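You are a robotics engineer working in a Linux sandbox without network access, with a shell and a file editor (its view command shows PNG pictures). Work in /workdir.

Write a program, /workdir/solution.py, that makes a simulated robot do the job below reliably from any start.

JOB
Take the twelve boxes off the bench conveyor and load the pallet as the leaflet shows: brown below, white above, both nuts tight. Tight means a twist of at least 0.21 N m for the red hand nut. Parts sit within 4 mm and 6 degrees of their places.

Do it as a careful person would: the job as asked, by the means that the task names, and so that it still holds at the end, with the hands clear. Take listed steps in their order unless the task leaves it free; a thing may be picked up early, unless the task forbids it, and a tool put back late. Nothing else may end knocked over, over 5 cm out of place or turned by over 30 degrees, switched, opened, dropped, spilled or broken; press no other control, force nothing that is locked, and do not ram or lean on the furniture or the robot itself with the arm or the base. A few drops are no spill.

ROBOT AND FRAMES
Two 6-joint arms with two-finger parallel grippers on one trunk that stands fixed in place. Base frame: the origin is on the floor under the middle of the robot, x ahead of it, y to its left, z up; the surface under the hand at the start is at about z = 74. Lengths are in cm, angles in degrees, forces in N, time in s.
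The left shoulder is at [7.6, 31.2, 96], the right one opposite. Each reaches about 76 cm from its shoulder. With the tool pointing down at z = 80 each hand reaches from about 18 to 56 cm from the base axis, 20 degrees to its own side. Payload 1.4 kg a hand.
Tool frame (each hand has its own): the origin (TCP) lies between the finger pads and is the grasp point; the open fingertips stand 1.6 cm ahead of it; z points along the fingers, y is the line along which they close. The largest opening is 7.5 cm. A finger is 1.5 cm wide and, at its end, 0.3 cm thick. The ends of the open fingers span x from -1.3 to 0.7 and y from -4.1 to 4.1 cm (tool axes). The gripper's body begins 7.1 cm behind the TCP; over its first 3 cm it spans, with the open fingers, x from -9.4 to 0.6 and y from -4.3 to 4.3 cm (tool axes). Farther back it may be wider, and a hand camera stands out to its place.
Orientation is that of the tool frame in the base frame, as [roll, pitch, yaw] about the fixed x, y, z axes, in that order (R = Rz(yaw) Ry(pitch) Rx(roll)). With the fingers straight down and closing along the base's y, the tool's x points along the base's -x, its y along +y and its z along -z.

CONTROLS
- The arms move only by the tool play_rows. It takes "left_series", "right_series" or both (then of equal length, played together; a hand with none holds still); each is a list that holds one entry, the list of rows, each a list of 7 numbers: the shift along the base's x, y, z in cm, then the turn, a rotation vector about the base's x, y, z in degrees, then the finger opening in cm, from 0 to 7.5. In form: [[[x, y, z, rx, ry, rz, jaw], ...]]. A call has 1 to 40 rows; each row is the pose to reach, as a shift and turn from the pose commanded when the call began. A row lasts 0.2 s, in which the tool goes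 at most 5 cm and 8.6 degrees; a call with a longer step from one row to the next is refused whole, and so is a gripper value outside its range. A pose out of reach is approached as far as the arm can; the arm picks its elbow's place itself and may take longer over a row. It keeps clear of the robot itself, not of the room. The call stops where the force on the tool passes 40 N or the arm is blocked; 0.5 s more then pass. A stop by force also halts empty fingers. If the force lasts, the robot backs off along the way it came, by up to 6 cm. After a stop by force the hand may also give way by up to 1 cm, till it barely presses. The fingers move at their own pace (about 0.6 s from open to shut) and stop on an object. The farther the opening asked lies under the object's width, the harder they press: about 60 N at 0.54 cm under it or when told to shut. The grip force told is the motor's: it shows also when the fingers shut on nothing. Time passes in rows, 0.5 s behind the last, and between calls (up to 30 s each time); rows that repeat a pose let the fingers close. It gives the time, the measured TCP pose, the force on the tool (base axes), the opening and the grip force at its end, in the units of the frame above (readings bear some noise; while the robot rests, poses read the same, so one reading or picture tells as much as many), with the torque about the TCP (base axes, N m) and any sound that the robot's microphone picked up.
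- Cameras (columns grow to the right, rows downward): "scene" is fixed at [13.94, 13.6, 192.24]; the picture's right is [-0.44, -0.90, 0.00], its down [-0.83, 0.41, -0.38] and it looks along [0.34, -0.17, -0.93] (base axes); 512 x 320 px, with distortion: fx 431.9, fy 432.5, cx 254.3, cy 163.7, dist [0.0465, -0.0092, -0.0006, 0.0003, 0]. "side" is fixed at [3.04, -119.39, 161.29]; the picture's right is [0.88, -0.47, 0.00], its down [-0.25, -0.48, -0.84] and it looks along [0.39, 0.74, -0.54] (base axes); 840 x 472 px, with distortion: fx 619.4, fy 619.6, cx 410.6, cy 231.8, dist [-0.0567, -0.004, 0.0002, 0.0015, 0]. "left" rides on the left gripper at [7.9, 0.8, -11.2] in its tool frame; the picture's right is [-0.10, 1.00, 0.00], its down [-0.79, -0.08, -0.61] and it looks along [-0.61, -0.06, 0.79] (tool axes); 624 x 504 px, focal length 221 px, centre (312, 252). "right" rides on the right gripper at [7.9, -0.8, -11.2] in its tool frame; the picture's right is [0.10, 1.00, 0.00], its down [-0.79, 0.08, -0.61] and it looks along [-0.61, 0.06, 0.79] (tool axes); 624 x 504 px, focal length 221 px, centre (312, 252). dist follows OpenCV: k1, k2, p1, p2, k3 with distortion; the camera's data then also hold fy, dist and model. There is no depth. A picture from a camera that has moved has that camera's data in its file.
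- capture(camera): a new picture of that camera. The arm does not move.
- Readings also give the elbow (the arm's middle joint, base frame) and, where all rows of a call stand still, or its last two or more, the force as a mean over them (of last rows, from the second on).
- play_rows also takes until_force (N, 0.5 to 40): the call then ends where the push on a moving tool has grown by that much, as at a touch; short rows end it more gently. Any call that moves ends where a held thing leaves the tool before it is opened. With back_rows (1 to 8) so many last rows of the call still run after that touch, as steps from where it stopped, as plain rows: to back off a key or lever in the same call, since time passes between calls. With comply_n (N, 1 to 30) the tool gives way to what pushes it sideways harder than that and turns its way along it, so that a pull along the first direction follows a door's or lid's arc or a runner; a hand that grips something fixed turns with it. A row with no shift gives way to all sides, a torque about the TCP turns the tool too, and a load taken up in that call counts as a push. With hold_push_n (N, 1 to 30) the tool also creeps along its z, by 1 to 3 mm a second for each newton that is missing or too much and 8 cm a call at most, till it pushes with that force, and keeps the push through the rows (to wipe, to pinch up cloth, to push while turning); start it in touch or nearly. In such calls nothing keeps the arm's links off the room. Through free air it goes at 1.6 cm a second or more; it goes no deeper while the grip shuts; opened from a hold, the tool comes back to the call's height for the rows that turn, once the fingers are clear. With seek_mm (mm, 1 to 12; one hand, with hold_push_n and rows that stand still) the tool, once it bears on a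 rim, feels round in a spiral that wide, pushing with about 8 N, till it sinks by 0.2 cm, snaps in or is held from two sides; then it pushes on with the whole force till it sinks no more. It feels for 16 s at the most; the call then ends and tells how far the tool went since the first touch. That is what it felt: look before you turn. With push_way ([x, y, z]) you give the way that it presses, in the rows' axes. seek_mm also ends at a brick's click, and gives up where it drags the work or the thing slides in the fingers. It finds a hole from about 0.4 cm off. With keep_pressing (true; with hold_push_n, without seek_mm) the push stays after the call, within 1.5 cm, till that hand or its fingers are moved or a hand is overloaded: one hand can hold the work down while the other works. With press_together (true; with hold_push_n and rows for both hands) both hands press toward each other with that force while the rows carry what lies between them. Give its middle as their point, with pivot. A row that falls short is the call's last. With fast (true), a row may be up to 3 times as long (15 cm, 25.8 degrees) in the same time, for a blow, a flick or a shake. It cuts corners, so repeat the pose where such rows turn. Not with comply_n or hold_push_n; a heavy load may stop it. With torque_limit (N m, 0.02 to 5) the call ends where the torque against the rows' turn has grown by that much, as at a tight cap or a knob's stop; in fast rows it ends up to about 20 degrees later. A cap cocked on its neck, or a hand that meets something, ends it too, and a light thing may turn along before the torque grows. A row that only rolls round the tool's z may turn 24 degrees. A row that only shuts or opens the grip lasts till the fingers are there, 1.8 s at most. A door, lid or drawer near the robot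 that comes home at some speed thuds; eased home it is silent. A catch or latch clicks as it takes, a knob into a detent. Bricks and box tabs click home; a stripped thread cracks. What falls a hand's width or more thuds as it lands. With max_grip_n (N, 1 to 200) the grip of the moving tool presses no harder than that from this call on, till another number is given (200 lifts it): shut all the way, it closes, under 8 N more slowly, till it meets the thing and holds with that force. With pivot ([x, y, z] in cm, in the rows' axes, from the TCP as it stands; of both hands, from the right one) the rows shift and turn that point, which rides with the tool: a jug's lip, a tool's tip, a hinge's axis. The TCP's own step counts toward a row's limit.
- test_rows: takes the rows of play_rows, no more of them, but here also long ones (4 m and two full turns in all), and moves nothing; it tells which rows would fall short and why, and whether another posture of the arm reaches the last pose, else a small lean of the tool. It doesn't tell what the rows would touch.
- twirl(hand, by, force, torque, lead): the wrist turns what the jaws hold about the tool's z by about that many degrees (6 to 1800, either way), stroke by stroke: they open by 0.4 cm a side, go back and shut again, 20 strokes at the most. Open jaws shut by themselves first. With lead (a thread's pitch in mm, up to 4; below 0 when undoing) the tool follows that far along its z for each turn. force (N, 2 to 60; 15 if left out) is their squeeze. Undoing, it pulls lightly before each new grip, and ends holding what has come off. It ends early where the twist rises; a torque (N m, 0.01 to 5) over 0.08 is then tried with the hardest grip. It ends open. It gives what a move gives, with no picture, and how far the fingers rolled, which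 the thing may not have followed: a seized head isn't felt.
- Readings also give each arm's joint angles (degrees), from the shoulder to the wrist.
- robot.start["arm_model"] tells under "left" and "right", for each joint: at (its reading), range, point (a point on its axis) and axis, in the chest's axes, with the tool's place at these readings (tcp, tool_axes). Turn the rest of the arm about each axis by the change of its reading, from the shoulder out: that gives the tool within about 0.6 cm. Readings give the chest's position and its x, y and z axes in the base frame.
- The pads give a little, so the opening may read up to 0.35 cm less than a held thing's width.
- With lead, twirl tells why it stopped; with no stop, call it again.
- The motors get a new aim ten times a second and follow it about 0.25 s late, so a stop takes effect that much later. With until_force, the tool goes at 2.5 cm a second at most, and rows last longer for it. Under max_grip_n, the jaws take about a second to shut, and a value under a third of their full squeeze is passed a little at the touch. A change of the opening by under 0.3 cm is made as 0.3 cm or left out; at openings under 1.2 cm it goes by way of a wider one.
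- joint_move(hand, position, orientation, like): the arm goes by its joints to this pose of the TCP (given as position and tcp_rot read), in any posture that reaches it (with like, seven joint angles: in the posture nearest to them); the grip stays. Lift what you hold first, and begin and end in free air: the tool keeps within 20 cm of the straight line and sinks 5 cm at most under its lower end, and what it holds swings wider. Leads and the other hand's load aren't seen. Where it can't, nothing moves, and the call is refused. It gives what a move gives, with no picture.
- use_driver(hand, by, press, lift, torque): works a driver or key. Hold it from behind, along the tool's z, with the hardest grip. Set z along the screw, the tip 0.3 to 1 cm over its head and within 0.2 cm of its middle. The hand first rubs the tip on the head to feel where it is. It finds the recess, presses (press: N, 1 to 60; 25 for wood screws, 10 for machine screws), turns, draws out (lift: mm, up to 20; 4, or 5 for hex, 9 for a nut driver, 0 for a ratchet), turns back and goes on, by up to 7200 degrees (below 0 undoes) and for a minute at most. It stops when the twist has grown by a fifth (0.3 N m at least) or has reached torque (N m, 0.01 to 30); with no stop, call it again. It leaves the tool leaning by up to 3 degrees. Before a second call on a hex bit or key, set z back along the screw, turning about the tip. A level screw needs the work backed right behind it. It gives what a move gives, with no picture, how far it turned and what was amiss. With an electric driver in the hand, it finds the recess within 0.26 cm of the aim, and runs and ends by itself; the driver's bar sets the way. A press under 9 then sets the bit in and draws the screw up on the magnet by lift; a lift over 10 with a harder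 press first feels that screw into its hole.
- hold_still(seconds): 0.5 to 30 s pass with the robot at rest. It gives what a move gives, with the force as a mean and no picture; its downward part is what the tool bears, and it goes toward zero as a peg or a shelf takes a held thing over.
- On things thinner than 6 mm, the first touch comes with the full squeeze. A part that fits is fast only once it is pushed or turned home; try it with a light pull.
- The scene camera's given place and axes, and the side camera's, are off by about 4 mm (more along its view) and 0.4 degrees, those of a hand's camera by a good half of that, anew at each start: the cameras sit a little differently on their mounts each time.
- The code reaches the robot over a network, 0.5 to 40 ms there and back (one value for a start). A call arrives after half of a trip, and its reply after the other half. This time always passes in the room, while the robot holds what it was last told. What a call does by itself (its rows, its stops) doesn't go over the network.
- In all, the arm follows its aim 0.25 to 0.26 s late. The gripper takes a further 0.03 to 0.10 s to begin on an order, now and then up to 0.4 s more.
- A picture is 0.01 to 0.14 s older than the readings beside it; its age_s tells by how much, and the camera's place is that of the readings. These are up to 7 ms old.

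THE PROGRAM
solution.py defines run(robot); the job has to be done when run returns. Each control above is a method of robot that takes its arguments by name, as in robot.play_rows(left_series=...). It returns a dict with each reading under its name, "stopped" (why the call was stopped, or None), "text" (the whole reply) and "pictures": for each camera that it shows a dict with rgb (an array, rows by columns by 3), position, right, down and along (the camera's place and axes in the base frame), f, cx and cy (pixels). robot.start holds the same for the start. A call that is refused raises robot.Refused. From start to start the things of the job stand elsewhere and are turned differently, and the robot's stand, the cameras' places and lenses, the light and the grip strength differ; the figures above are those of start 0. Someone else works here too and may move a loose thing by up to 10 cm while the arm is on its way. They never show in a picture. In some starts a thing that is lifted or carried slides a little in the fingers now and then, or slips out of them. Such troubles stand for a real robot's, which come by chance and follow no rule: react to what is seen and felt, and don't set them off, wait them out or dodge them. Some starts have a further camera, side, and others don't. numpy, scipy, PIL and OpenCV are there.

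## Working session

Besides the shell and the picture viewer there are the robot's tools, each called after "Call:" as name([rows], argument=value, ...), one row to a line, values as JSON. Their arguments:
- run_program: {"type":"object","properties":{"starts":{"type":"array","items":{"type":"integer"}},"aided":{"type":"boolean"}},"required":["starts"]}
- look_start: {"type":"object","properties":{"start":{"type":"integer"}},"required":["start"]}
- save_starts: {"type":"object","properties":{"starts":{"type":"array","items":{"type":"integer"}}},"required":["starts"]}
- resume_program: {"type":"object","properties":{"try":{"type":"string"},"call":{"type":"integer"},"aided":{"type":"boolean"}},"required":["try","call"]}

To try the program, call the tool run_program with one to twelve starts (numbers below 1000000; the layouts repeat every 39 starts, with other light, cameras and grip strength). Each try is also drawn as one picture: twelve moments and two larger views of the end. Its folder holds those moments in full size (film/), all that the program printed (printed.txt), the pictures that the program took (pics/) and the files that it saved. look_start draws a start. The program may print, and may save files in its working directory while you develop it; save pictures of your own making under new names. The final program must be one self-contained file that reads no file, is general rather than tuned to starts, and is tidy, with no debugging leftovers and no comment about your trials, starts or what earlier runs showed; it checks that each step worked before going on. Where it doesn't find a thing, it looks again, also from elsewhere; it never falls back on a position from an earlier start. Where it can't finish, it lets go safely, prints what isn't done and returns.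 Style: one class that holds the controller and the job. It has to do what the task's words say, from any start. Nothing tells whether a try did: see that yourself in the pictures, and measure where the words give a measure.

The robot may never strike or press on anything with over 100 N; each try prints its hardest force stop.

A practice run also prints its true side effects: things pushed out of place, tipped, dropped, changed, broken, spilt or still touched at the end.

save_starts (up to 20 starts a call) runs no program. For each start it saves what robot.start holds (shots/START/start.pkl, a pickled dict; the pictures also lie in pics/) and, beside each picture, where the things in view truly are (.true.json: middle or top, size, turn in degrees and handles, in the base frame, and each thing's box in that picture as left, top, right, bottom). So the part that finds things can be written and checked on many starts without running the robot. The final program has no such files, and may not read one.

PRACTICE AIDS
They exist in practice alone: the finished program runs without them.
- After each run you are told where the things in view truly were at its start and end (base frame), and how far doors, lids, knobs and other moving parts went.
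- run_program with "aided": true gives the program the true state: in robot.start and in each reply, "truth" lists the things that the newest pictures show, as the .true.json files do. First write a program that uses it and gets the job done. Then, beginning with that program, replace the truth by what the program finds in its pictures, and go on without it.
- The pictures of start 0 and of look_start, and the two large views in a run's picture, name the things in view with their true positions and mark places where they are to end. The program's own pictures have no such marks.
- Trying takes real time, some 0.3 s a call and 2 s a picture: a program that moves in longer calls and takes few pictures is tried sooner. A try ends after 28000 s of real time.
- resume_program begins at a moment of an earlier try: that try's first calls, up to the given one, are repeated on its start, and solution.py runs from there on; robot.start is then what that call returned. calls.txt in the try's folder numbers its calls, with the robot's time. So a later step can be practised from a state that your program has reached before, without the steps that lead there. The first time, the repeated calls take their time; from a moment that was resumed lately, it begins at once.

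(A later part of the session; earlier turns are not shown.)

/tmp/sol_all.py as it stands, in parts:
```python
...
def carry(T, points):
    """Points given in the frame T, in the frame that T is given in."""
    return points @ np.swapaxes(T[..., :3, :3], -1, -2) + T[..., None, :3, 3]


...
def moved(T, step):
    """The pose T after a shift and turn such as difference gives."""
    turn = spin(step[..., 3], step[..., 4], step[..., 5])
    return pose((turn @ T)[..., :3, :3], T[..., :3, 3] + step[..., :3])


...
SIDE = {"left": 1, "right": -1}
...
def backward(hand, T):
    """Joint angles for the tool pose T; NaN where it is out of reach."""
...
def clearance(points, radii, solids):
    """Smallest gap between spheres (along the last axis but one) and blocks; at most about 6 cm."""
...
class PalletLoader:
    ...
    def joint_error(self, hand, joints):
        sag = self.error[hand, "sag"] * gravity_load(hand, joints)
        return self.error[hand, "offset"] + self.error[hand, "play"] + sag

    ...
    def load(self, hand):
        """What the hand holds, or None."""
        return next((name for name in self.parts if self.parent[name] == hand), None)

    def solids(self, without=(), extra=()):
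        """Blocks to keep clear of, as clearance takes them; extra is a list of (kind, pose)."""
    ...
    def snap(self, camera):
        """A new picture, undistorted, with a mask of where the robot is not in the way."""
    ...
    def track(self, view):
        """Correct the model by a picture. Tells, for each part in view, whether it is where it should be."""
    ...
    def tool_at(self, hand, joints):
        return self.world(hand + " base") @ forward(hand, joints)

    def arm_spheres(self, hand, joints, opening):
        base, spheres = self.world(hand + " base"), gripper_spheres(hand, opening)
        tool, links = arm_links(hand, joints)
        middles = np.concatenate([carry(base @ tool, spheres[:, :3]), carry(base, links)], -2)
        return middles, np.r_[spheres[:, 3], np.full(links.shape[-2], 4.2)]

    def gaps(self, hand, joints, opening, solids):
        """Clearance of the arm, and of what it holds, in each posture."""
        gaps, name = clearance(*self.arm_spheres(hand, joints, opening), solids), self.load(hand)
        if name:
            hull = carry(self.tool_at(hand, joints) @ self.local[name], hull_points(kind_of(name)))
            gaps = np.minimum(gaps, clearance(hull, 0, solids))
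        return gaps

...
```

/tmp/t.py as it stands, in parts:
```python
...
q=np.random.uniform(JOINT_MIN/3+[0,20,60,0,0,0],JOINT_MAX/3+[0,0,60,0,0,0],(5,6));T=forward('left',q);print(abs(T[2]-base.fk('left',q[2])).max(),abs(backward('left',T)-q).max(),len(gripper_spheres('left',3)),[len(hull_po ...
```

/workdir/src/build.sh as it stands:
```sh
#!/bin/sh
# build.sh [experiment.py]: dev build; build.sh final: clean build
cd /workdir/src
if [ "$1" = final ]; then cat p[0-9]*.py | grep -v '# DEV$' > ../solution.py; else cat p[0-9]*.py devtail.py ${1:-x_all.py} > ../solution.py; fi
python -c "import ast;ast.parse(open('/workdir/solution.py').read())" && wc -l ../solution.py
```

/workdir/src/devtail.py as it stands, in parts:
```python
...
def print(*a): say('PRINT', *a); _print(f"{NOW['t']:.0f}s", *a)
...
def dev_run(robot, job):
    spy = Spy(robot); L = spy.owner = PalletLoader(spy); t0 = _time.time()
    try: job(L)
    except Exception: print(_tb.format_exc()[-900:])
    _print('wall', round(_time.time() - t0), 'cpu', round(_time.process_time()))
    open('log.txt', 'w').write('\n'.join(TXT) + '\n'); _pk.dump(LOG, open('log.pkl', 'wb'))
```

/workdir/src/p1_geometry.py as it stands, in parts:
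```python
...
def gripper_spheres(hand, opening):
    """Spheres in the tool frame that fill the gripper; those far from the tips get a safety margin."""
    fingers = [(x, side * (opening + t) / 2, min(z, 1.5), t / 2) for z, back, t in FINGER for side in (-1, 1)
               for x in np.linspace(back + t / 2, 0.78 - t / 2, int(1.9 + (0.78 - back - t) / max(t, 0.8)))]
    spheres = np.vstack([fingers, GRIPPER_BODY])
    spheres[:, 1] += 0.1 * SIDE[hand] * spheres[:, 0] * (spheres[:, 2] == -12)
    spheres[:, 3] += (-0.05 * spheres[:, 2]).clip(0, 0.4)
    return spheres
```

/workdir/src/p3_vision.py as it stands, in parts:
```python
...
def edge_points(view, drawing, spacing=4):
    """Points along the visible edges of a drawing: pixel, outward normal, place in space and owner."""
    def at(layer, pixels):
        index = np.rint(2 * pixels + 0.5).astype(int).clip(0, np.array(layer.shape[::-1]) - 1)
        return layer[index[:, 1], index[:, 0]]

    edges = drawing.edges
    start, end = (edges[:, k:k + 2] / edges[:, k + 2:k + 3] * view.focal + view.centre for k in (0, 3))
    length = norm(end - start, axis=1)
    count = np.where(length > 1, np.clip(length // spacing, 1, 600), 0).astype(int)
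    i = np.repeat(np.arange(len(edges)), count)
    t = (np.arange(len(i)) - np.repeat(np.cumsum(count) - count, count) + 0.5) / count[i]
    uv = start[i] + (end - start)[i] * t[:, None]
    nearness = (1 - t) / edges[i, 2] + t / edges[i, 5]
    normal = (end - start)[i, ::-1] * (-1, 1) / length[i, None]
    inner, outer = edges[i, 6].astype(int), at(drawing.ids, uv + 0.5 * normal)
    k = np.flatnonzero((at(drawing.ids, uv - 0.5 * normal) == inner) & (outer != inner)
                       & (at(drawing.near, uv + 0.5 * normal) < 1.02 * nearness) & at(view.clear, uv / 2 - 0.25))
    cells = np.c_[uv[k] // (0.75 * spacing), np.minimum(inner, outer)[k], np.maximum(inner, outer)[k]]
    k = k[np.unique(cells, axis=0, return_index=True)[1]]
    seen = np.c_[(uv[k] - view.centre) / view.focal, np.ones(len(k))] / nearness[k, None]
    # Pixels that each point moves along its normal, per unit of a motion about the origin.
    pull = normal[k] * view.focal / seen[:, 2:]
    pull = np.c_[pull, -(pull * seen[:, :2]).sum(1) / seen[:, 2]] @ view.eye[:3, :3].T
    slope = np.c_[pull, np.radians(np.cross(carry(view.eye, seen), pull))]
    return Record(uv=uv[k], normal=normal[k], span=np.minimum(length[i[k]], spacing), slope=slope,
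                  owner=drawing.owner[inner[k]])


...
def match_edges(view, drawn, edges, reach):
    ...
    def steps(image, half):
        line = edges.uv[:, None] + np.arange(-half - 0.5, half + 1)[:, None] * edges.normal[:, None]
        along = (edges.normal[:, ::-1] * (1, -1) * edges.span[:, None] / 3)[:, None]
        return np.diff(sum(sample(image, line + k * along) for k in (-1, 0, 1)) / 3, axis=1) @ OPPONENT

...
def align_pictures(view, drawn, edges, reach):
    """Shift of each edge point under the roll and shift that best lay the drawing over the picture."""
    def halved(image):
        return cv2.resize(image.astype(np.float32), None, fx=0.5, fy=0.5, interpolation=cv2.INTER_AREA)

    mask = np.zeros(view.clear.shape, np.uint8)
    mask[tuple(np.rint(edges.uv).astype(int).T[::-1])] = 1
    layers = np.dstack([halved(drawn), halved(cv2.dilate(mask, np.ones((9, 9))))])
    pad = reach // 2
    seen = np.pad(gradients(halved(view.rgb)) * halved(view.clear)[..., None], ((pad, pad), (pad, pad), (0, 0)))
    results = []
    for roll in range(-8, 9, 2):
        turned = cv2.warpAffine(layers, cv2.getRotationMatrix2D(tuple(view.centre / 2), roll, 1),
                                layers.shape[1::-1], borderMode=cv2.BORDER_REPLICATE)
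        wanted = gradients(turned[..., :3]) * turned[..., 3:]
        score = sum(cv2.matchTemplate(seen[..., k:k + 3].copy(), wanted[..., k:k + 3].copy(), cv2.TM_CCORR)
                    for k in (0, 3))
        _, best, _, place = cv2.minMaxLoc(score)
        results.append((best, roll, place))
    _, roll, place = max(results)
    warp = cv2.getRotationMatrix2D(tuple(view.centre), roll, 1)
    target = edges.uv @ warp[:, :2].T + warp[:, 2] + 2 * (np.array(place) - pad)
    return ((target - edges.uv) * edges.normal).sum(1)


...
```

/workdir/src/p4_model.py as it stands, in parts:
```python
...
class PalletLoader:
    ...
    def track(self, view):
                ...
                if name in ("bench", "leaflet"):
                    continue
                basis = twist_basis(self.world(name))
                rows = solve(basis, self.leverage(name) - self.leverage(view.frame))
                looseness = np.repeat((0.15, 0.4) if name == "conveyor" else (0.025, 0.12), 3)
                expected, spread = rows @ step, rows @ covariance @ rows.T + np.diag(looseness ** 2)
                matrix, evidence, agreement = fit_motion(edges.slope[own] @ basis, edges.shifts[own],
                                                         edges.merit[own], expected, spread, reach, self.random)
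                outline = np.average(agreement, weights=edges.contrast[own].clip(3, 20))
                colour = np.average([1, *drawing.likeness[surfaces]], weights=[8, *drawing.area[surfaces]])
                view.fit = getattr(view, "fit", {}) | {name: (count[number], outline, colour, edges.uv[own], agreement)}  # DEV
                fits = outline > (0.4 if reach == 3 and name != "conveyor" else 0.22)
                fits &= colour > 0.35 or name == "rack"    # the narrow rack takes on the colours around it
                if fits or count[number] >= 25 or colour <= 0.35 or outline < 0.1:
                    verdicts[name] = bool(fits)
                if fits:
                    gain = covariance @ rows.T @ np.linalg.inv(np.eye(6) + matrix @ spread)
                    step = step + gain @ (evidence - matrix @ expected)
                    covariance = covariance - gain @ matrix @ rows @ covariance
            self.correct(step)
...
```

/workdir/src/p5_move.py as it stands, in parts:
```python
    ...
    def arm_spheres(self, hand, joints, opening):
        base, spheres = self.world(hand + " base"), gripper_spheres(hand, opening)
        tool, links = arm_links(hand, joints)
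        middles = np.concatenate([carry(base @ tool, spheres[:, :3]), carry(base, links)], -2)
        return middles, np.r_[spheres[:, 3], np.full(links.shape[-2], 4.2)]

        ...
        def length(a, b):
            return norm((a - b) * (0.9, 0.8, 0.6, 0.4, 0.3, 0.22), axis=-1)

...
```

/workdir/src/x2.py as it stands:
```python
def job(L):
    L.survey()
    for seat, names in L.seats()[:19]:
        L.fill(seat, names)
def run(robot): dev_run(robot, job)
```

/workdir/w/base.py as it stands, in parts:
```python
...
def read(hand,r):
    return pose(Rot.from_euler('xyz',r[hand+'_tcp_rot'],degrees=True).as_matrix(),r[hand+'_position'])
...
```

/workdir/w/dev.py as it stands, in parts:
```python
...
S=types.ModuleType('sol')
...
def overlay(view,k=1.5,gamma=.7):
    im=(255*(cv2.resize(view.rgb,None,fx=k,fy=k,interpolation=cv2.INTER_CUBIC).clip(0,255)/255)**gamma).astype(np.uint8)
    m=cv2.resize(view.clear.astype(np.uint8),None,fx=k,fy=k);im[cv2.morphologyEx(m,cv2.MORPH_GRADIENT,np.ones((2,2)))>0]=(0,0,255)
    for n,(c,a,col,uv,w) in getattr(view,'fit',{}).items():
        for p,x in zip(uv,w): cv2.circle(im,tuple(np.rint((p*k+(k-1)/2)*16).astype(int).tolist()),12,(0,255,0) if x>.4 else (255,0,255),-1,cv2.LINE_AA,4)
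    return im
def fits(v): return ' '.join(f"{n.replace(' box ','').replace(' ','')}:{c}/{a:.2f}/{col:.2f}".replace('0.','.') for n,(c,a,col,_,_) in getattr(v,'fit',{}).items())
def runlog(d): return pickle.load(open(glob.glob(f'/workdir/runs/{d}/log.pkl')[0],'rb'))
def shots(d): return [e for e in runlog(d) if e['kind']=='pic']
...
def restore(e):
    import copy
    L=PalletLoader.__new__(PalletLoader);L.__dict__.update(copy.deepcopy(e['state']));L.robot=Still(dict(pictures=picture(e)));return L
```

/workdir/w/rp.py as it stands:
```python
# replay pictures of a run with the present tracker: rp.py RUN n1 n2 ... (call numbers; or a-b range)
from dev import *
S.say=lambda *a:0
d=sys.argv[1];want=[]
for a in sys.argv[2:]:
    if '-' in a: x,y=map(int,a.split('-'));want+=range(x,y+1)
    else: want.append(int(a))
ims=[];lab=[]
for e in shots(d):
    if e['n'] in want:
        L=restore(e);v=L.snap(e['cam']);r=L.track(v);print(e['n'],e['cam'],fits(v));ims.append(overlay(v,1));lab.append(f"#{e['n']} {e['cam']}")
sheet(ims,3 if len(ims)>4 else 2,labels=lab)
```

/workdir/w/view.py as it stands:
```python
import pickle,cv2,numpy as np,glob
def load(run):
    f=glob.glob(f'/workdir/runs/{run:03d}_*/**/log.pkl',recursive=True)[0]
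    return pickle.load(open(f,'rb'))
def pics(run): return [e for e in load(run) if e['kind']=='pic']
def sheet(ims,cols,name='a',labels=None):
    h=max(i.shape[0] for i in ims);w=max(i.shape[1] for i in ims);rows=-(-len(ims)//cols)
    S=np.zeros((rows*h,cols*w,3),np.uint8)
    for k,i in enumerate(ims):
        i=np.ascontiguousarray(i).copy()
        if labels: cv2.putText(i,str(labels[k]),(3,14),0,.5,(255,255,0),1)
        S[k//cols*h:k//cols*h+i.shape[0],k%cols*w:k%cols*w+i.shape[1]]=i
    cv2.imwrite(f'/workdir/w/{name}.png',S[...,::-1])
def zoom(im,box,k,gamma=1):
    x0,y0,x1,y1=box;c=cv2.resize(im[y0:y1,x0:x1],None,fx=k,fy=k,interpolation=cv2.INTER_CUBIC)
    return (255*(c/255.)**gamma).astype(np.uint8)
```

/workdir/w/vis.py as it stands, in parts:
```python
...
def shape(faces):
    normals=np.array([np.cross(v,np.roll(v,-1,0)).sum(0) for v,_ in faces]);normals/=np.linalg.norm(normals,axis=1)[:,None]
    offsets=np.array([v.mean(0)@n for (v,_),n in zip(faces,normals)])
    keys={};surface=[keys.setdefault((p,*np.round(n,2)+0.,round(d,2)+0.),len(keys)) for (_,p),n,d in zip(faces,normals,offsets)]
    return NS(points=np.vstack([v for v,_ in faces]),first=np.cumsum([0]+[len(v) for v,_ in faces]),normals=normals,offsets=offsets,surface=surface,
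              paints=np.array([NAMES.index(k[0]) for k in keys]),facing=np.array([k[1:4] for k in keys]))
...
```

```bash
cd /workdir/w && cat > t8.py <<'E'
from dev import *
S.say=lambda *a:0
log=runlog(sys.argv[1]);n=int(sys.argv[2])
e=[x for x in log if x['kind']=='pic' and x['n']<n][-1];L=restore(e);m=[x for x in log if x['n']==n][0]
h=[h for h in SIDE if h+'_series' in m['kw']][0]
R=np.array(m['kw'][h+'_series'][0]);P=moved(L.command[h],R[:,:6]);q=backward(h,P);q=q+L.joint_error(h,q)-L.trim[h]
T=L.tool_at(h,q);sol=L.solids([h]);nm=L.load(h)
ga=clearance(*L.arm_spheres(h,q,L.opening[h]),sol);g=L.gaps(h,q,L.opening[h],sol)
for k in range(len(q)): print(T[k,:3,3],q[k].round(),ga[k].round(2),g[k].round(2), carry(T[k],np.array([[8.5,0,-12]]))[0])
print(m['reply']['text'])
E
python t8.py 011_start22 24
```

```text
[46.28 26.51 87.95] [  8.  39.  81.  70. -47. 102.] 3.0 2.06 [46.31 41.11 89.66]
[46.59 27.09 90.3 ] [  9.  39.  76.  75. -47. 103.] 5.05 3.23 [46.61 41.69 92.1 ]
[49.   27.69 91.45] [  9.  38.  73.  71. -45. 101.] 5.71 3.11 [48.64 42.18 93.91]
[51.7  28.57 93.21] [  8.  37.  70.  68. -43. 100.] 5.8 4.26 [50.77 42.9  96.36]
[54.61 29.53 95.67] [  8.  37.  66.  63. -41.  98.] 5.8 5.8 [52.88 43.64 99.43]
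[57.32 26.76 95.8 ] [  5.  41.  61.  60. -42.  92.] 5.8 5.8 [55.26 40.95 99.04]
[59.56 22.91 95.96] [  1.  45.  55.  56. -43.  84.] 5.8 5.8 [57.29 37.23 98.45]
[61.28 18.81 96.14] [ -3.  48.  50.  53. -44.  77.] 5.8 5.8 [58.91 33.23 97.81]
[62.47 14.53 96.33] [ -7.  52.  44.  50. -45.  70.] 5.8 5.8 [60.09 29.02 97.14]
[63.13 10.13 96.53] [-10.  56.  39.  47. -46.  63.] 5.8 5.8 [60.84 24.66 96.46]
[63.26  5.69 96.74] [-14.  60.  34.  44. -47.  56.] 5.8 5.8 [61.13 20.21 95.79]
[61.59  3.03 93.63] [-17.  63.  32.  46. -45.  54.] 5.8 4.88 [59.59 17.6  93.4 ]
[59.62  0.5  90.56] [-20.  66.  31.  49. -43.  52.] 4.98 4.91 [57.88 15.09 91.09]
[57.61 -1.6  87.86] [-23.  69.  29.  51. -41.  50.] 2.99 2.99 [56.17 12.98 89.12]
[56.02 -3.01 85.93] [-25.  71.  28.  52. -40.  49.] 1.99 1.99 [54.83 11.53 87.75]
[55.57 -4.57 84.53] [-27.  72.  29.  49. -39.  48.] 1.0 1.0 [54.4   9.97 86.39]
[55.56 -4.95 83.08] [-27.  73.  31.  46. -39.  47.] 0.47 0.47 [54.4   9.59 84.93]
[55.59 -5.1  81.87] [-27.  73.  33.  44. -39.  47.] 0.52 0.52 [54.43  9.44 83.71]
[55.59 -5.1  81.87] [-27.  73.  33.  44. -39.  47.] 0.52 0.52 [54.43  9.44 83.71]
time: 58.0
left_position: [56.14, -4.08, 83.04]
left_tcp_rot: [-176.0, 46.0, 99.3]
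left_wrist_force: [-2.9, 2.5, 4.4]
left_torque: [0.86, 0.1, -0.05]
left_opening: 3.57
left_gripper_force: 30.1
left_joint angles: [26.8, 71.9, 0.0, 31.7, 48.5, 51.6, -45.7]
left_elbow: [30.19, 17.8, 104.19]
right_position: [4.68, -52.41, 105.51]
right_tcp_rot: [-177.9, 18.6, 90.1]
right_wrist_force: [0.8, -0.8, 0.4]
right_torque: [0.01, 0.04, -0.03]
right_opening: 7.5
right_gripper_force: 0.1
right_joint angles: [-91.9, -15.2, 0.0, 100.0, 76.6, 91.5, -1.9]
right_elbow: [6.21, -25.1, 121.49]
left joints allow a turn about the tool's z of: [70.0, -10.0]
chest position: [-0.02, 0.01, 96.01]
chest axes: [[1.0, 0.0, 0.0001], [0.0, 1.0, 0.0], [-0.0001, 0.0, 1.0]]
```

View /workdir/runs/011_start22/film.png

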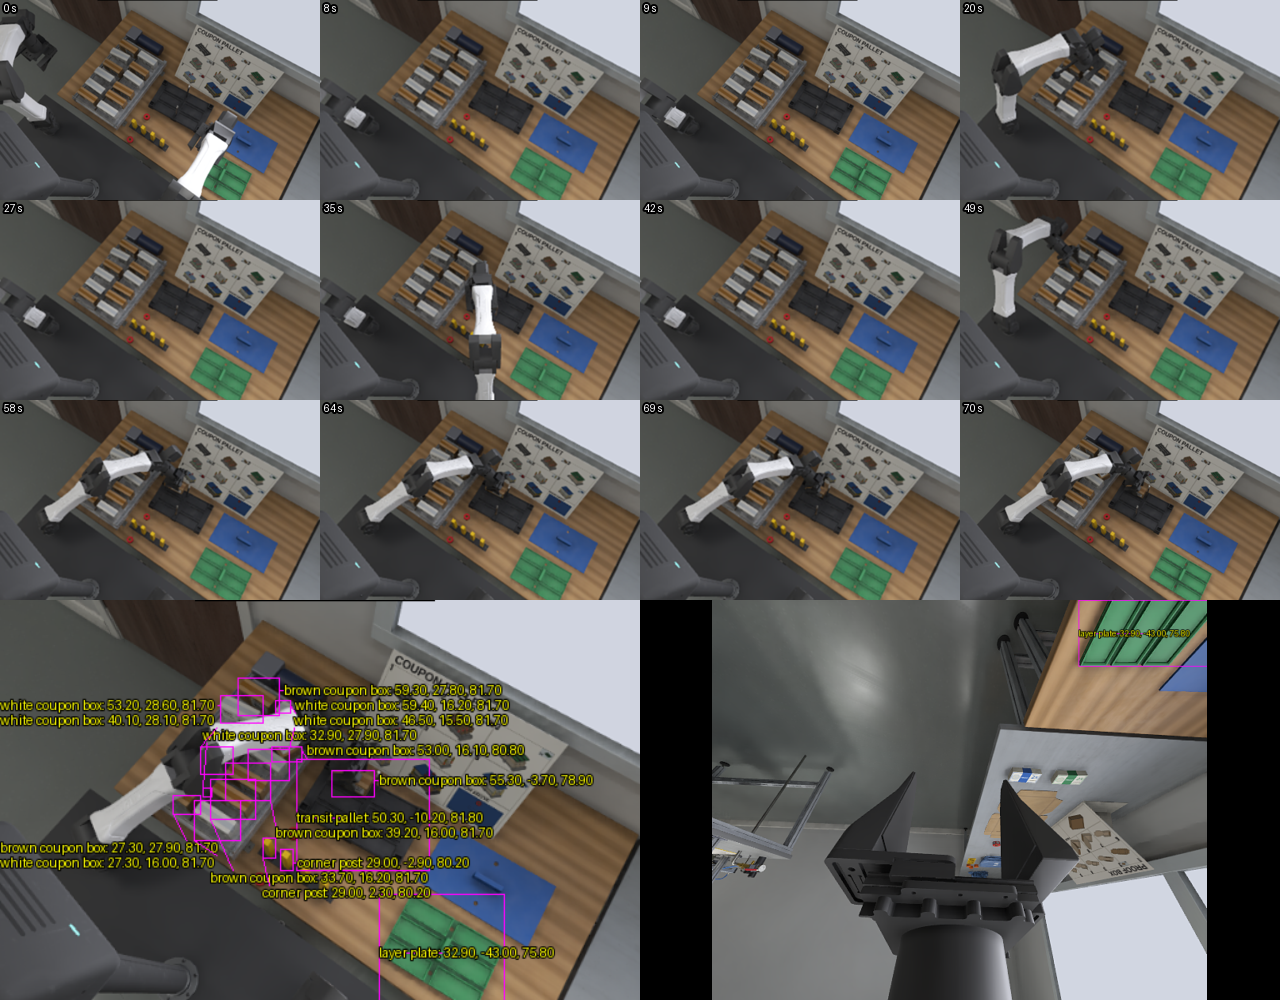

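```bash
cd /workdir/src && python - <<'E'
s=open('p3_vision.py').read()
s=s.replace("""    # Pixels that each point moves along its normal, per unit of a motion about the origin.
    pull = normal[k] * view.focal / seen[:, 2:]
""","""    # Shifts count in pixels, or in coarser steps so near the camera that the model's own faults would show.
    coarse = (view.focal[0] * 0.065 * nearness[k, None]).clip(1)
    # Steps that each point moves along its normal, per unit of a motion about the origin.
    pull = normal[k] * view.focal / seen[:, 2:] / coarse
""")
s=s.replace("""    return Record(uv=uv[k], normal=normal[k], span=np.minimum(length[i[k]], spacing), slope=slope,
                  owner=drawing.owner[inner[k]])""","""    return Record(uv=uv[k], normal=normal[k], coarse=coarse, span=np.minimum(length[i[k]], spacing),
                  slope=slope, owner=drawing.owner[inner[k]])""")
s=s.replace("np.arange(-half - 0.5, half + 1)[:, None] * edges.normal[:, None]","np.arange(-half - 0.5, half + 1)[:, None] * (edges.normal * edges.coarse)[:, None]")
s=s.replace("return ((target - edges.uv) * edges.normal).sum(1)","return ((target - edges.uv) * edges.normal / edges.coarse).sum(1)")
open('p3_vision.py','w').write(s)
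s=open('p1_geometry.py').read()
s=s.replace("spheres[:, 3] += (-0.05 * spheres[:, 2]).clip(0, 0.4)","spheres[:, 3] += np.interp(-spheres[:, 2], (0, 4, 7, 12), (0, 0.2, 0.6, 1.4))")
open('p1_geometry.py','w').write(s)
s=open('p5_move.py').read()
s=s.replace("np.full(links.shape[-2], 4.2)","np.full(links.shape[-2], 5)")
open('p5_move.py','w').write(s)
E
cd ../w; python rp.py 011_start22 19-40;  python rp.py 011_start36 16-50
```

```text
19 left white4:323/.54/.92 white3:312/.50/.95 brown5:217/.60/.95 white6:167/.74/.95 brown6:144/.55/.94 white1:87/.67/.55 brown4:96/.68/.78 white5:88/.64/.92 brown2:81/.63/.82 brown1:71/.43/.84 plate:65/.62/.83 brown3:43/.61/.60 conveyor:38/.29/.97 pallet:44/.42/.89 white2:37/.68/.92 post1:16/.13/.63 post2:9/.06/.50 lid:6/.59/.98
23 left white4:336/.50/.77 white3:314/.47/.78 white6:160/.73/.67 brown5:158/.56/.69 brown6:136/.54/.89 brown4:87/.67/.40 white5:88/.61/.68 white1:88/.58/.28 brown2:79/.55/.47 brown1:68/.43/.86 brown3:25/.53/.46 conveyor:29/.45/.86 pallet:22/.24/.98 post1:16/.09/.29 post2:11/.02/.19 post3:9/.41/.54
25 left pallet:1527/.51/.93 plate:248/.64/.71 brown5:160/.64/.94 rack:96/.70/.62 post4:84/.22/.39
36 left pallet:1564/.56/.93 plate:218/.65/.76 brown5:183/.42/.92 rack:113/.72/.66 post4:83/.37/.43 lid:18/.57/.96
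17 right conveyor:608/.39/.84 brown2:205/.62/.97 brown1:198/.63/.97 white5:179/.63/.97 brown4:156/.56/.97 white3:146/.52/.96 pallet:115/.23/.94 brown3:97/.53/.99 white1:91/.74/1.00 white2:73/.69/.98 white4:43/.69/.99 white6:40/.65/.97 brown5:33/.33/.94
21 right conveyor:620/.37/.83 brown2:205/.62/.97 brown1:205/.63/.97 white5:198/.62/.95 white3:142/.55/.94 brown4:142/.51/.90 pallet:127/.30/.93 white1:101/.75/1.00 brown3:90/.56/.99 white2:79/.69/.97 white6:42/.63/.96 brown6:16/.53/.99
23 right pallet:2090/.60/.97 plate:779/.71/.87 brown4:108/.56/.92 nut1:37/.53/.96 lid:24/.51/.98
30 right pallet:1947/.62/.97 plate:763/.68/.87 brown4:115/.63/.99 nut1:34/.55/.96 lid:38/.59/.99 rack:9/.70/.86
32 right conveyor:522/.37/.96 white1:209/.49/.96 white3:199/.53/.98 pallet:188/.62/.73 brown2:172/.44/.97 brown1:167/.50/.94 white5:119/.58/.89 brown6:114/.62/.96 white4:94/.58/.98 nut2:93/.37/.57 rack:76/.57/.93 white6:47/.58/.98 brown3:46/.62/.98 brown5:10/.42/1.00 white2:8/.08/.96
36 right conveyor:475/.40/.93 white1:216/.44/.96 white3:210/.54/.97 pallet:190/.59/.72 brown1:159/.52/.92 brown2:151/.55/.92 brown6:105/.61/.92 nut2:98/.35/.67 white5:88/.58/.85 white4:89/.52/.97 rack:82/.59/.95 brown3:46/.62/.99 brown5:17/.46/.99
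38 right pallet:1720/.62/.95 rack:254/.60/.90 conveyor:124/.21/.88 brown4:113/.75/.99 brown2:111/.53/.93 post2:62/.61/.92 post1:51/.41/.93 nut2:15/.55/.69 post3:8/.57/.93
44 right pallet:1742/.64/.96 rack:269/.57/.91 brown2:154/.66/.99 conveyor:133/.26/.92 brown4:114/.77/.99 post2:73/.59/.91 post1:53/.35/.95 nut2:17/.52/.73 post3:14/.56/.90
46 right conveyor:367/.29/.91 brown6:264/.51/.79 white2:235/.58/.96 white4:236/.54/.83 white6:236/.49/.90 brown5:173/.55/.97 white3:102/.71/.96 brown3:107/.70/.83 brown1:17/.35/.96 white5:6/.78/.55
50 right conveyor:368/.31/.89 white2:244/.61/.96 brown6:223/.48/.72 white4:234/.54/.79 white6:229/.38/.86 white3:156/.67/.93 brown5:122/.38/.64 brown3:110/.73/.83 brown1:21/.44/.82 white5:12/.79/.55
```

View /workdir/w/a.png

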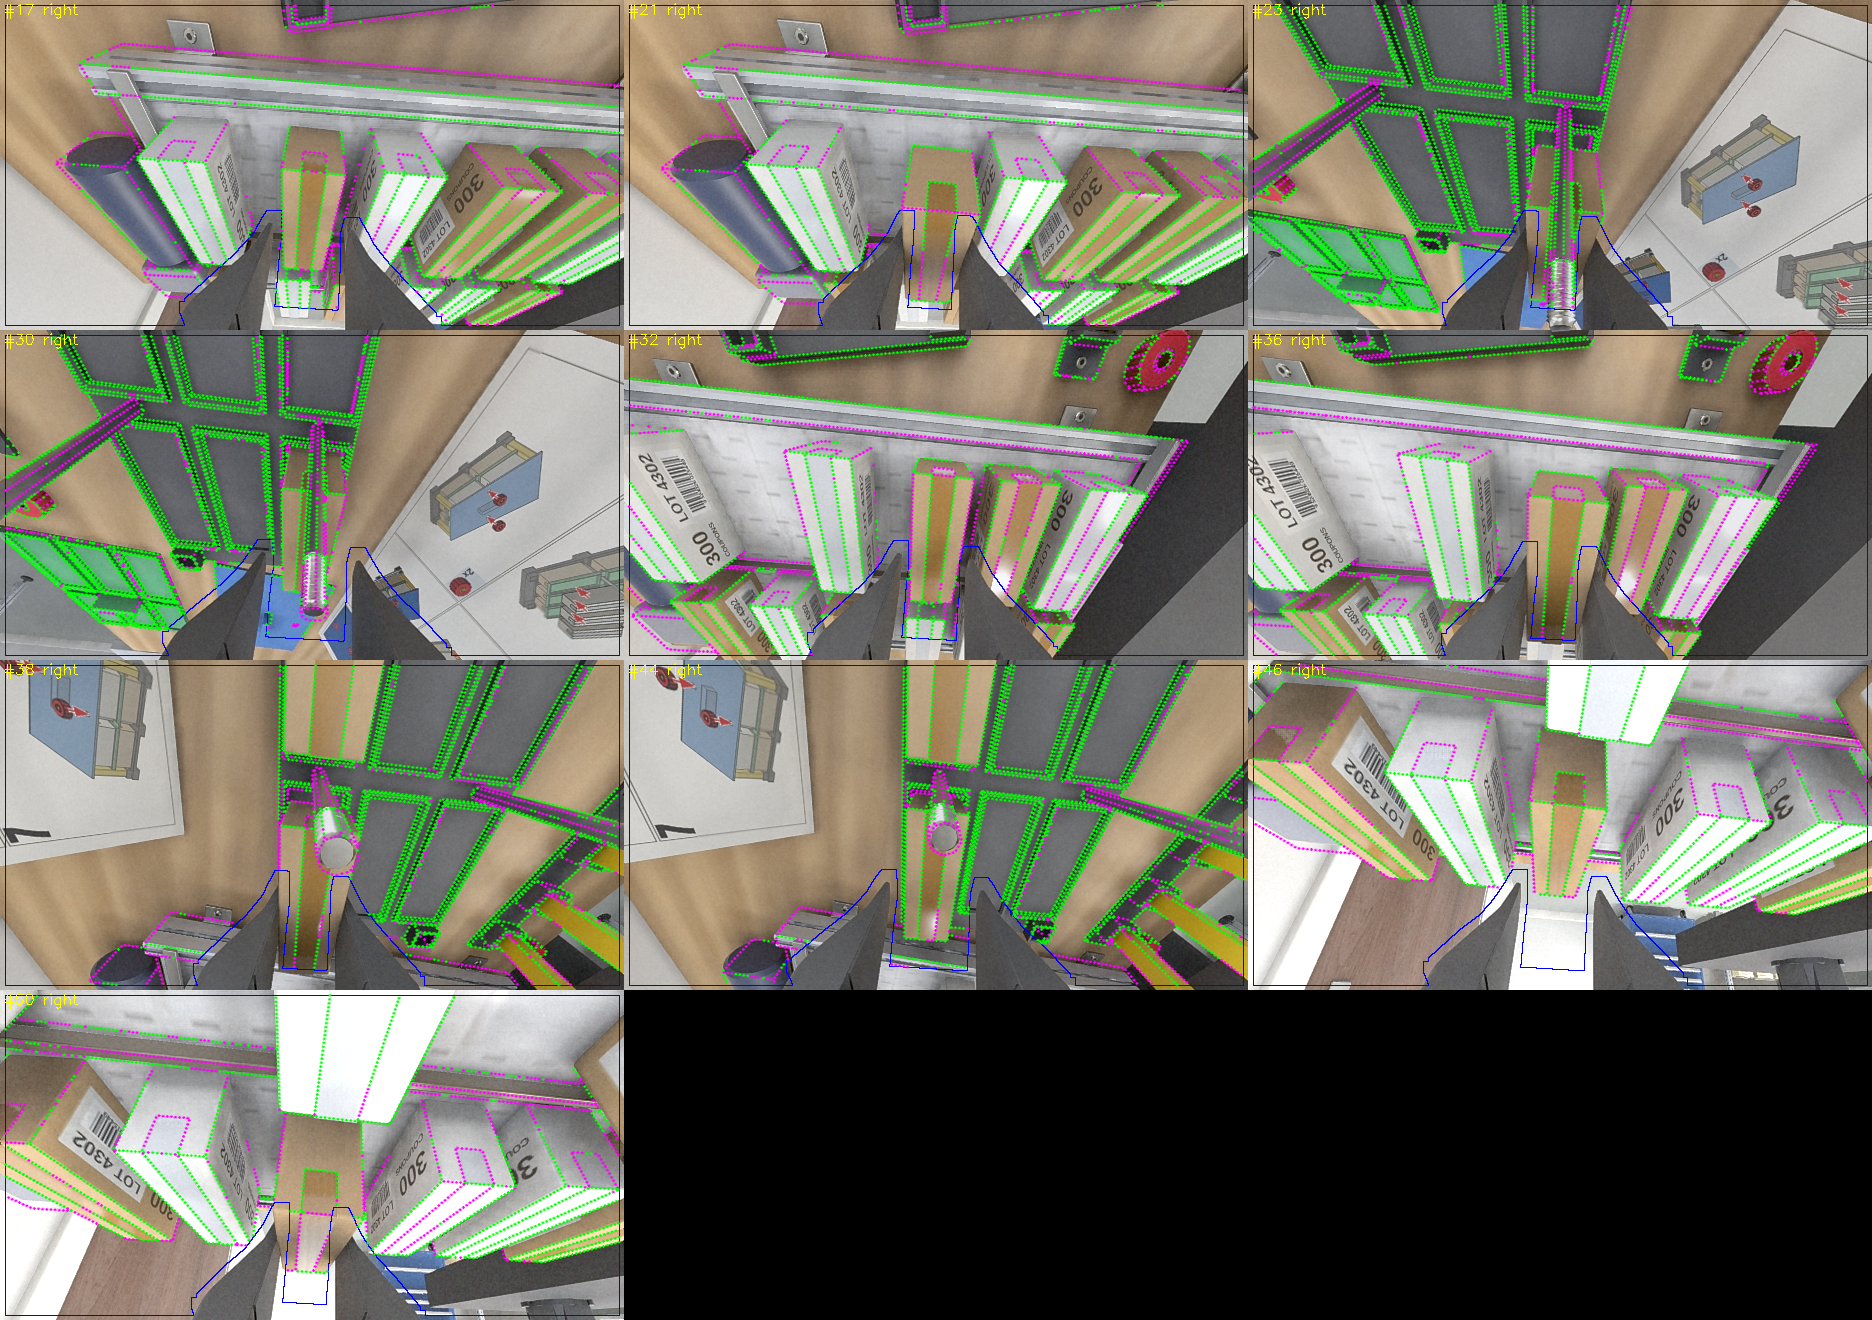

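```bash
cd /workdir/src && python - <<'E'
s=open('p3_vision.py').read()
s=s.replace("slope=slope, owner=drawing.owner[inner[k]])","slope=slope, owner=drawing.owner[inner[k]], beyond=drawing.owner[outer[k]])")
open('p3_vision.py','w').write(s)
s=open('p4_model.py').read()
s=s.replace("""                outline = np.average(agreement, weights=edges.contrast[own].clip(3, 20))
""","""                telling = edges.contrast[own].clip(1, 25) * np.where(edges.beyond[own] == number, 0.3, 1)
                outline = np.average(agreement, weights=telling)
""")
s=s.replace("(0.4 if reach == 3 and name","(0.33 if reach == 3 and name")
open('p4_model.py','w').write(s)
s=open('devtail.py').read()
s=s.replace("except Exception: print(_tb.format_exc()[-900:])","except Exception as e: print(repr(e), [(f.name, f.lineno) for f in _tb.extract_tb(e.__traceback__)][2:])")
open('devtail.py','w').write(s)
E
./build.sh x2.py; cd ../w; python rp.py 011_start22 36;  python rp.py 011_start36 32 50
```

```text
1390 ../solution.py
36 left pallet:1564/.58/.93 plate:218/.67/.76 brown5:183/.52/.92 rack:113/.75/.66 post4:83/.41/.43 lid:18/.55/.96
32 right conveyor:522/.42/.96 white1:209/.56/.96 white3:199/.44/.98 pallet:188/.64/.73 brown2:172/.32/.97 brown1:167/.54/.94 white5:119/.63/.89 brown6:114/.60/.96 white4:94/.56/.98 nut2:93/.41/.57 rack:76/.59/.93 white6:47/.49/.98 brown3:46/.65/.98 brown5:10/.40/1.00 white2:8/.08/.96
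50 right conveyor:368/.26/.89 white2:244/.62/.96 brown6:223/.46/.72 white4:234/.55/.79 white6:229/.48/.86 white3:156/.69/.93 brown5:122/.38/.64 brown3:110/.68/.83 brown1:21/.45/.82 white5:12/.79/.55
```

Call:
run_program(starts=[22,36], aided=true)

```text
start 22: the program ran to its end; ended at 52 s after 23 calls; force stops 0; side effects: pal brown is still touched; picture: runs/012_start22/film.png
truly, at the start (base frame, cm): transit pallet middle [50.3, -10.2, 81.8], turned -86.0 degrees; brown coupon box middle [27.3, 27.9, 81.7], turned -90.0 degrees; white coupon box middle [32.9, 27.9, 81.7], turned -92.0 degrees; white coupon box middle [40.1, 28.1, 81.7], turned -89.0 degrees; brown coupon box middle [46.0, 27.6, 81.7], turned -90.0 degrees; white coupon box middle [53.2, 28.6, 81.7], turned -84.0 degrees; brown coupon box middle [59.3, 27.8, 81.7], turned -91.0 degrees; white coupon box middle [27.3, 16.0, 81.7], turned -89.0 degrees; brown coupon box middle [33.7, 16.2, 81.7], turned -89.0 degrees; brown coupon box middle [39.2, 16.0, 81.7], turned -87.0 degrees; white coupon box middle [46.5, 15.5, 81.7], turned -92.0 degrees; brown coupon box middle [52.1, 16.1, 81.7], turned -91.0 degrees; white coupon box middle [59.3, 16.2, 81.7], turned -91.0 degrees; layer plate middle [32.9, -43.0, 75.8], turned -87.0 degrees; corner post middle [29.0, 2.3, 80.2], turned -90.0 degrees; corner post middle [29.0, -2.9, 80.2], turned -90.0 degrees
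truly, at the end (base frame, cm): transit pallet middle [50.3, -10.2, 81.8], turned -86.0 degrees; brown coupon box middle [27.3, 27.9, 81.7], turned -90.0 degrees; white coupon box middle [32.9, 27.9, 81.7], turned -92.0 degrees; white coupon box middle [40.1, 28.1, 81.7], turned -89.0 degrees; brown coupon box middle [46.0, 27.6, 81.7], turned -90.0 degrees; white coupon box middle [53.2, 28.6, 81.7], turned -84.0 degrees; brown coupon box middle [59.3, 27.8, 81.7], turned -91.0 degrees; white coupon box middle [27.3, 16.0, 81.7], turned -89.0 degrees; brown coupon box middle [33.7, 16.2, 81.7], turned -89.0 degrees; brown coupon box middle [39.2, 16.0, 81.7], turned -87.0 degrees; white coupon box middle [46.5, 15.5, 81.7], turned -92.0 degrees; brown coupon box middle [52.0, 16.3, 84.9], turned -91.0 degrees; white coupon box middle [59.3, 16.2, 81.7], turned -91.0 degrees; layer plate middle [32.9, -43.0, 75.8], turned -87.0 degrees; corner post middle [29.0, 2.3, 80.2], turned -90.0 degrees; corner post middle [29.0, -2.9, 80.2], turned -90.0 degrees
52s RuntimeError('brown box 1 is not where it was') [('fill', 1323), ('pick', 1263), ('confirm', 1217)]
wall 60 cpu 12

start 36: the program ran to its end; ended at 54 s after 25 calls; force stops 0; side effects: pal brown is still touched; picture: runs/012_start36/film.png
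truly, at the start (base frame, cm): transit pallet middle [42.9, -23.5, 81.8], turned -81.0 degrees; brown coupon box middle [22.3, 12.9, 81.7], turned -90.0 degrees; white coupon box middle [28.7, 13.0, 81.7], turned -89.0 degrees; white coupon box middle [34.4, 13.4, 81.7], turned -91.0 degrees; brown coupon box middle [42.0, 13.7, 81.7], turned -91.0 degrees; white coupon box middle [47.9, 13.1, 81.7], turned -89.0 degrees; brown coupon box middle [54.4, 13.2, 81.7], turned -88.0 degrees; white coupon box middle [23.4, 1.2, 81.7], turned -90.0 degrees; brown coupon box middle [28.7, 1.2, 81.7], turned -89.0 degrees; brown coupon box middle [34.0, 1.3, 81.7], turned -90.0 degrees; white coupon box middle [41.1, 0.8, 81.7], turned -91.0 degrees; brown coupon box middle [46.8, 1.1, 81.7], turned -92.0 degrees; white coupon box middle [54.3, 0.9, 81.7], turned -90.0 degrees; layer plate middle [25.3, -52.8, 75.8], turned -91.0 degrees; corner post middle [24.0, -12.7, 80.2], turned -90.0 degrees; corner post middle [24.0, -17.9, 80.2], turned -90.0 degrees
truly, at the end (base frame, cm): transit pallet middle [42.9, -23.5, 81.8], turned -81.0 degrees; brown coupon box middle [22.3, 12.9, 81.7], turned -90.0 degrees; white coupon box middle [28.7, 13.0, 81.7], turned -89.0 degrees; white coupon box middle [34.4, 13.4, 81.7], turned -91.0 degrees; brown coupon box middle [41.5, 13.3, 84.2], turned -91.0 degrees; white coupon box middle [47.9, 13.1, 81.7], turned -89.0 degrees; brown coupon box middle [54.4, 13.2, 81.7], turned -88.0 degrees; white coupon box middle [23.4, 1.2, 81.7], turned -90.0 degrees; brown coupon box middle [28.7, 1.2, 81.7], turned -89.0 degrees; brown coupon box middle [34.0, 1.3, 81.7], turned -90.0 degrees; white coupon box middle [41.1, 0.8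, 81.7], turned -91.0 degrees; brown coupon box middle [46.8, 1.1, 81.7], turned -92.0 degrees; white coupon box middle [54.3, 0.9, 81.7], turned -90.0 degrees; layer plate middle [25.3, -52.8, 75.8], turned -91.0 degrees; corner post middle [24.0, -12.7, 80.2], turned -90.0 degrees; corner post middle [24.0, -17.9, 80.2], turned -90.0 degrees
54s RuntimeError('brown box 5 is not where it was') [('fill', 1323), ('pick', 1263), ('confirm', 1217)]
wall 64 cpu 13
```

```bash
cd /workdir/w && cat > rz.py <<'E'
# rz.py K RUN:n[:x0,y0,x1,y1] ... zoomed overlays
from dev import *
S.say=lambda *a:0
k=float(sys.argv[1]);ims=[];lab=[]
for a in sys.argv[2:]:
    d,n,*b=a.split(':');b=[int(int(x)*k) for x in (b[0] if b else '220,100,420,330').split(',')]
    e=[e for e in shots(d) if e['n']==int(n)][0]
    L=restore(e);v=L.snap(e['cam']);r=L.track(v);print(e['n'],e['cam'],fits(v));ims.append(overlay(v,k)[b[1]:b[3],b[0]:b[2]]);lab.append(a)
sheet(ims,min(len(ims),int(2000/ims[0].shape[1])),labels=lab)
E
python rz.py 4 012_start22:23:250,80,400,330 012_start36:25:250,80,400,330 011_start36:32:250,80,400,330
```

```text
23 left brown5:267/.60/.95 brown6:229/.49/.71 white4:184/.70/.99 brown3:177/.67/.99 conveyor:166/.31/.90 brown2:152/.63/.85 white5:151/.56/.97 white3:124/.59/.99 white1:107/.71/.91 white2:100/.50/.87 brown1:88/.31/.87 post2:31/.70/.71 post1:29/.70/.81 post3:28/.60/.72 rack:22/.76/.67 plate:17/.52/1.00 post4:13/.55/.85 white6:12/.21/.95 lid:10/.32/.84
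25 right brown6:230/.48/.94 white2:224/.65/.99 white5:216/.53/.99 white4:209/.55/.98 brown4:174/.60/.99 brown2:167/.58/.90 white3:148/.70/1.00 conveyor:147/.30/.91 brown5:135/.29/.84 brown3:115/.65/1.00 white6:12/.79/.97 brown1:9/.00/.99
32 right conveyor:522/.42/.96 white1:209/.56/.96 white3:199/.44/.98 pallet:188/.64/.73 brown2:172/.32/.97 brown1:167/.54/.94 white5:119/.63/.89 brown6:114/.60/.96 white4:94/.56/.98 nut2:93/.41/.57 rack:76/.59/.93 white6:47/.49/.98 brown3:46/.65/.98 brown5:10/.40/1.00 white2:8/.08/.96
```

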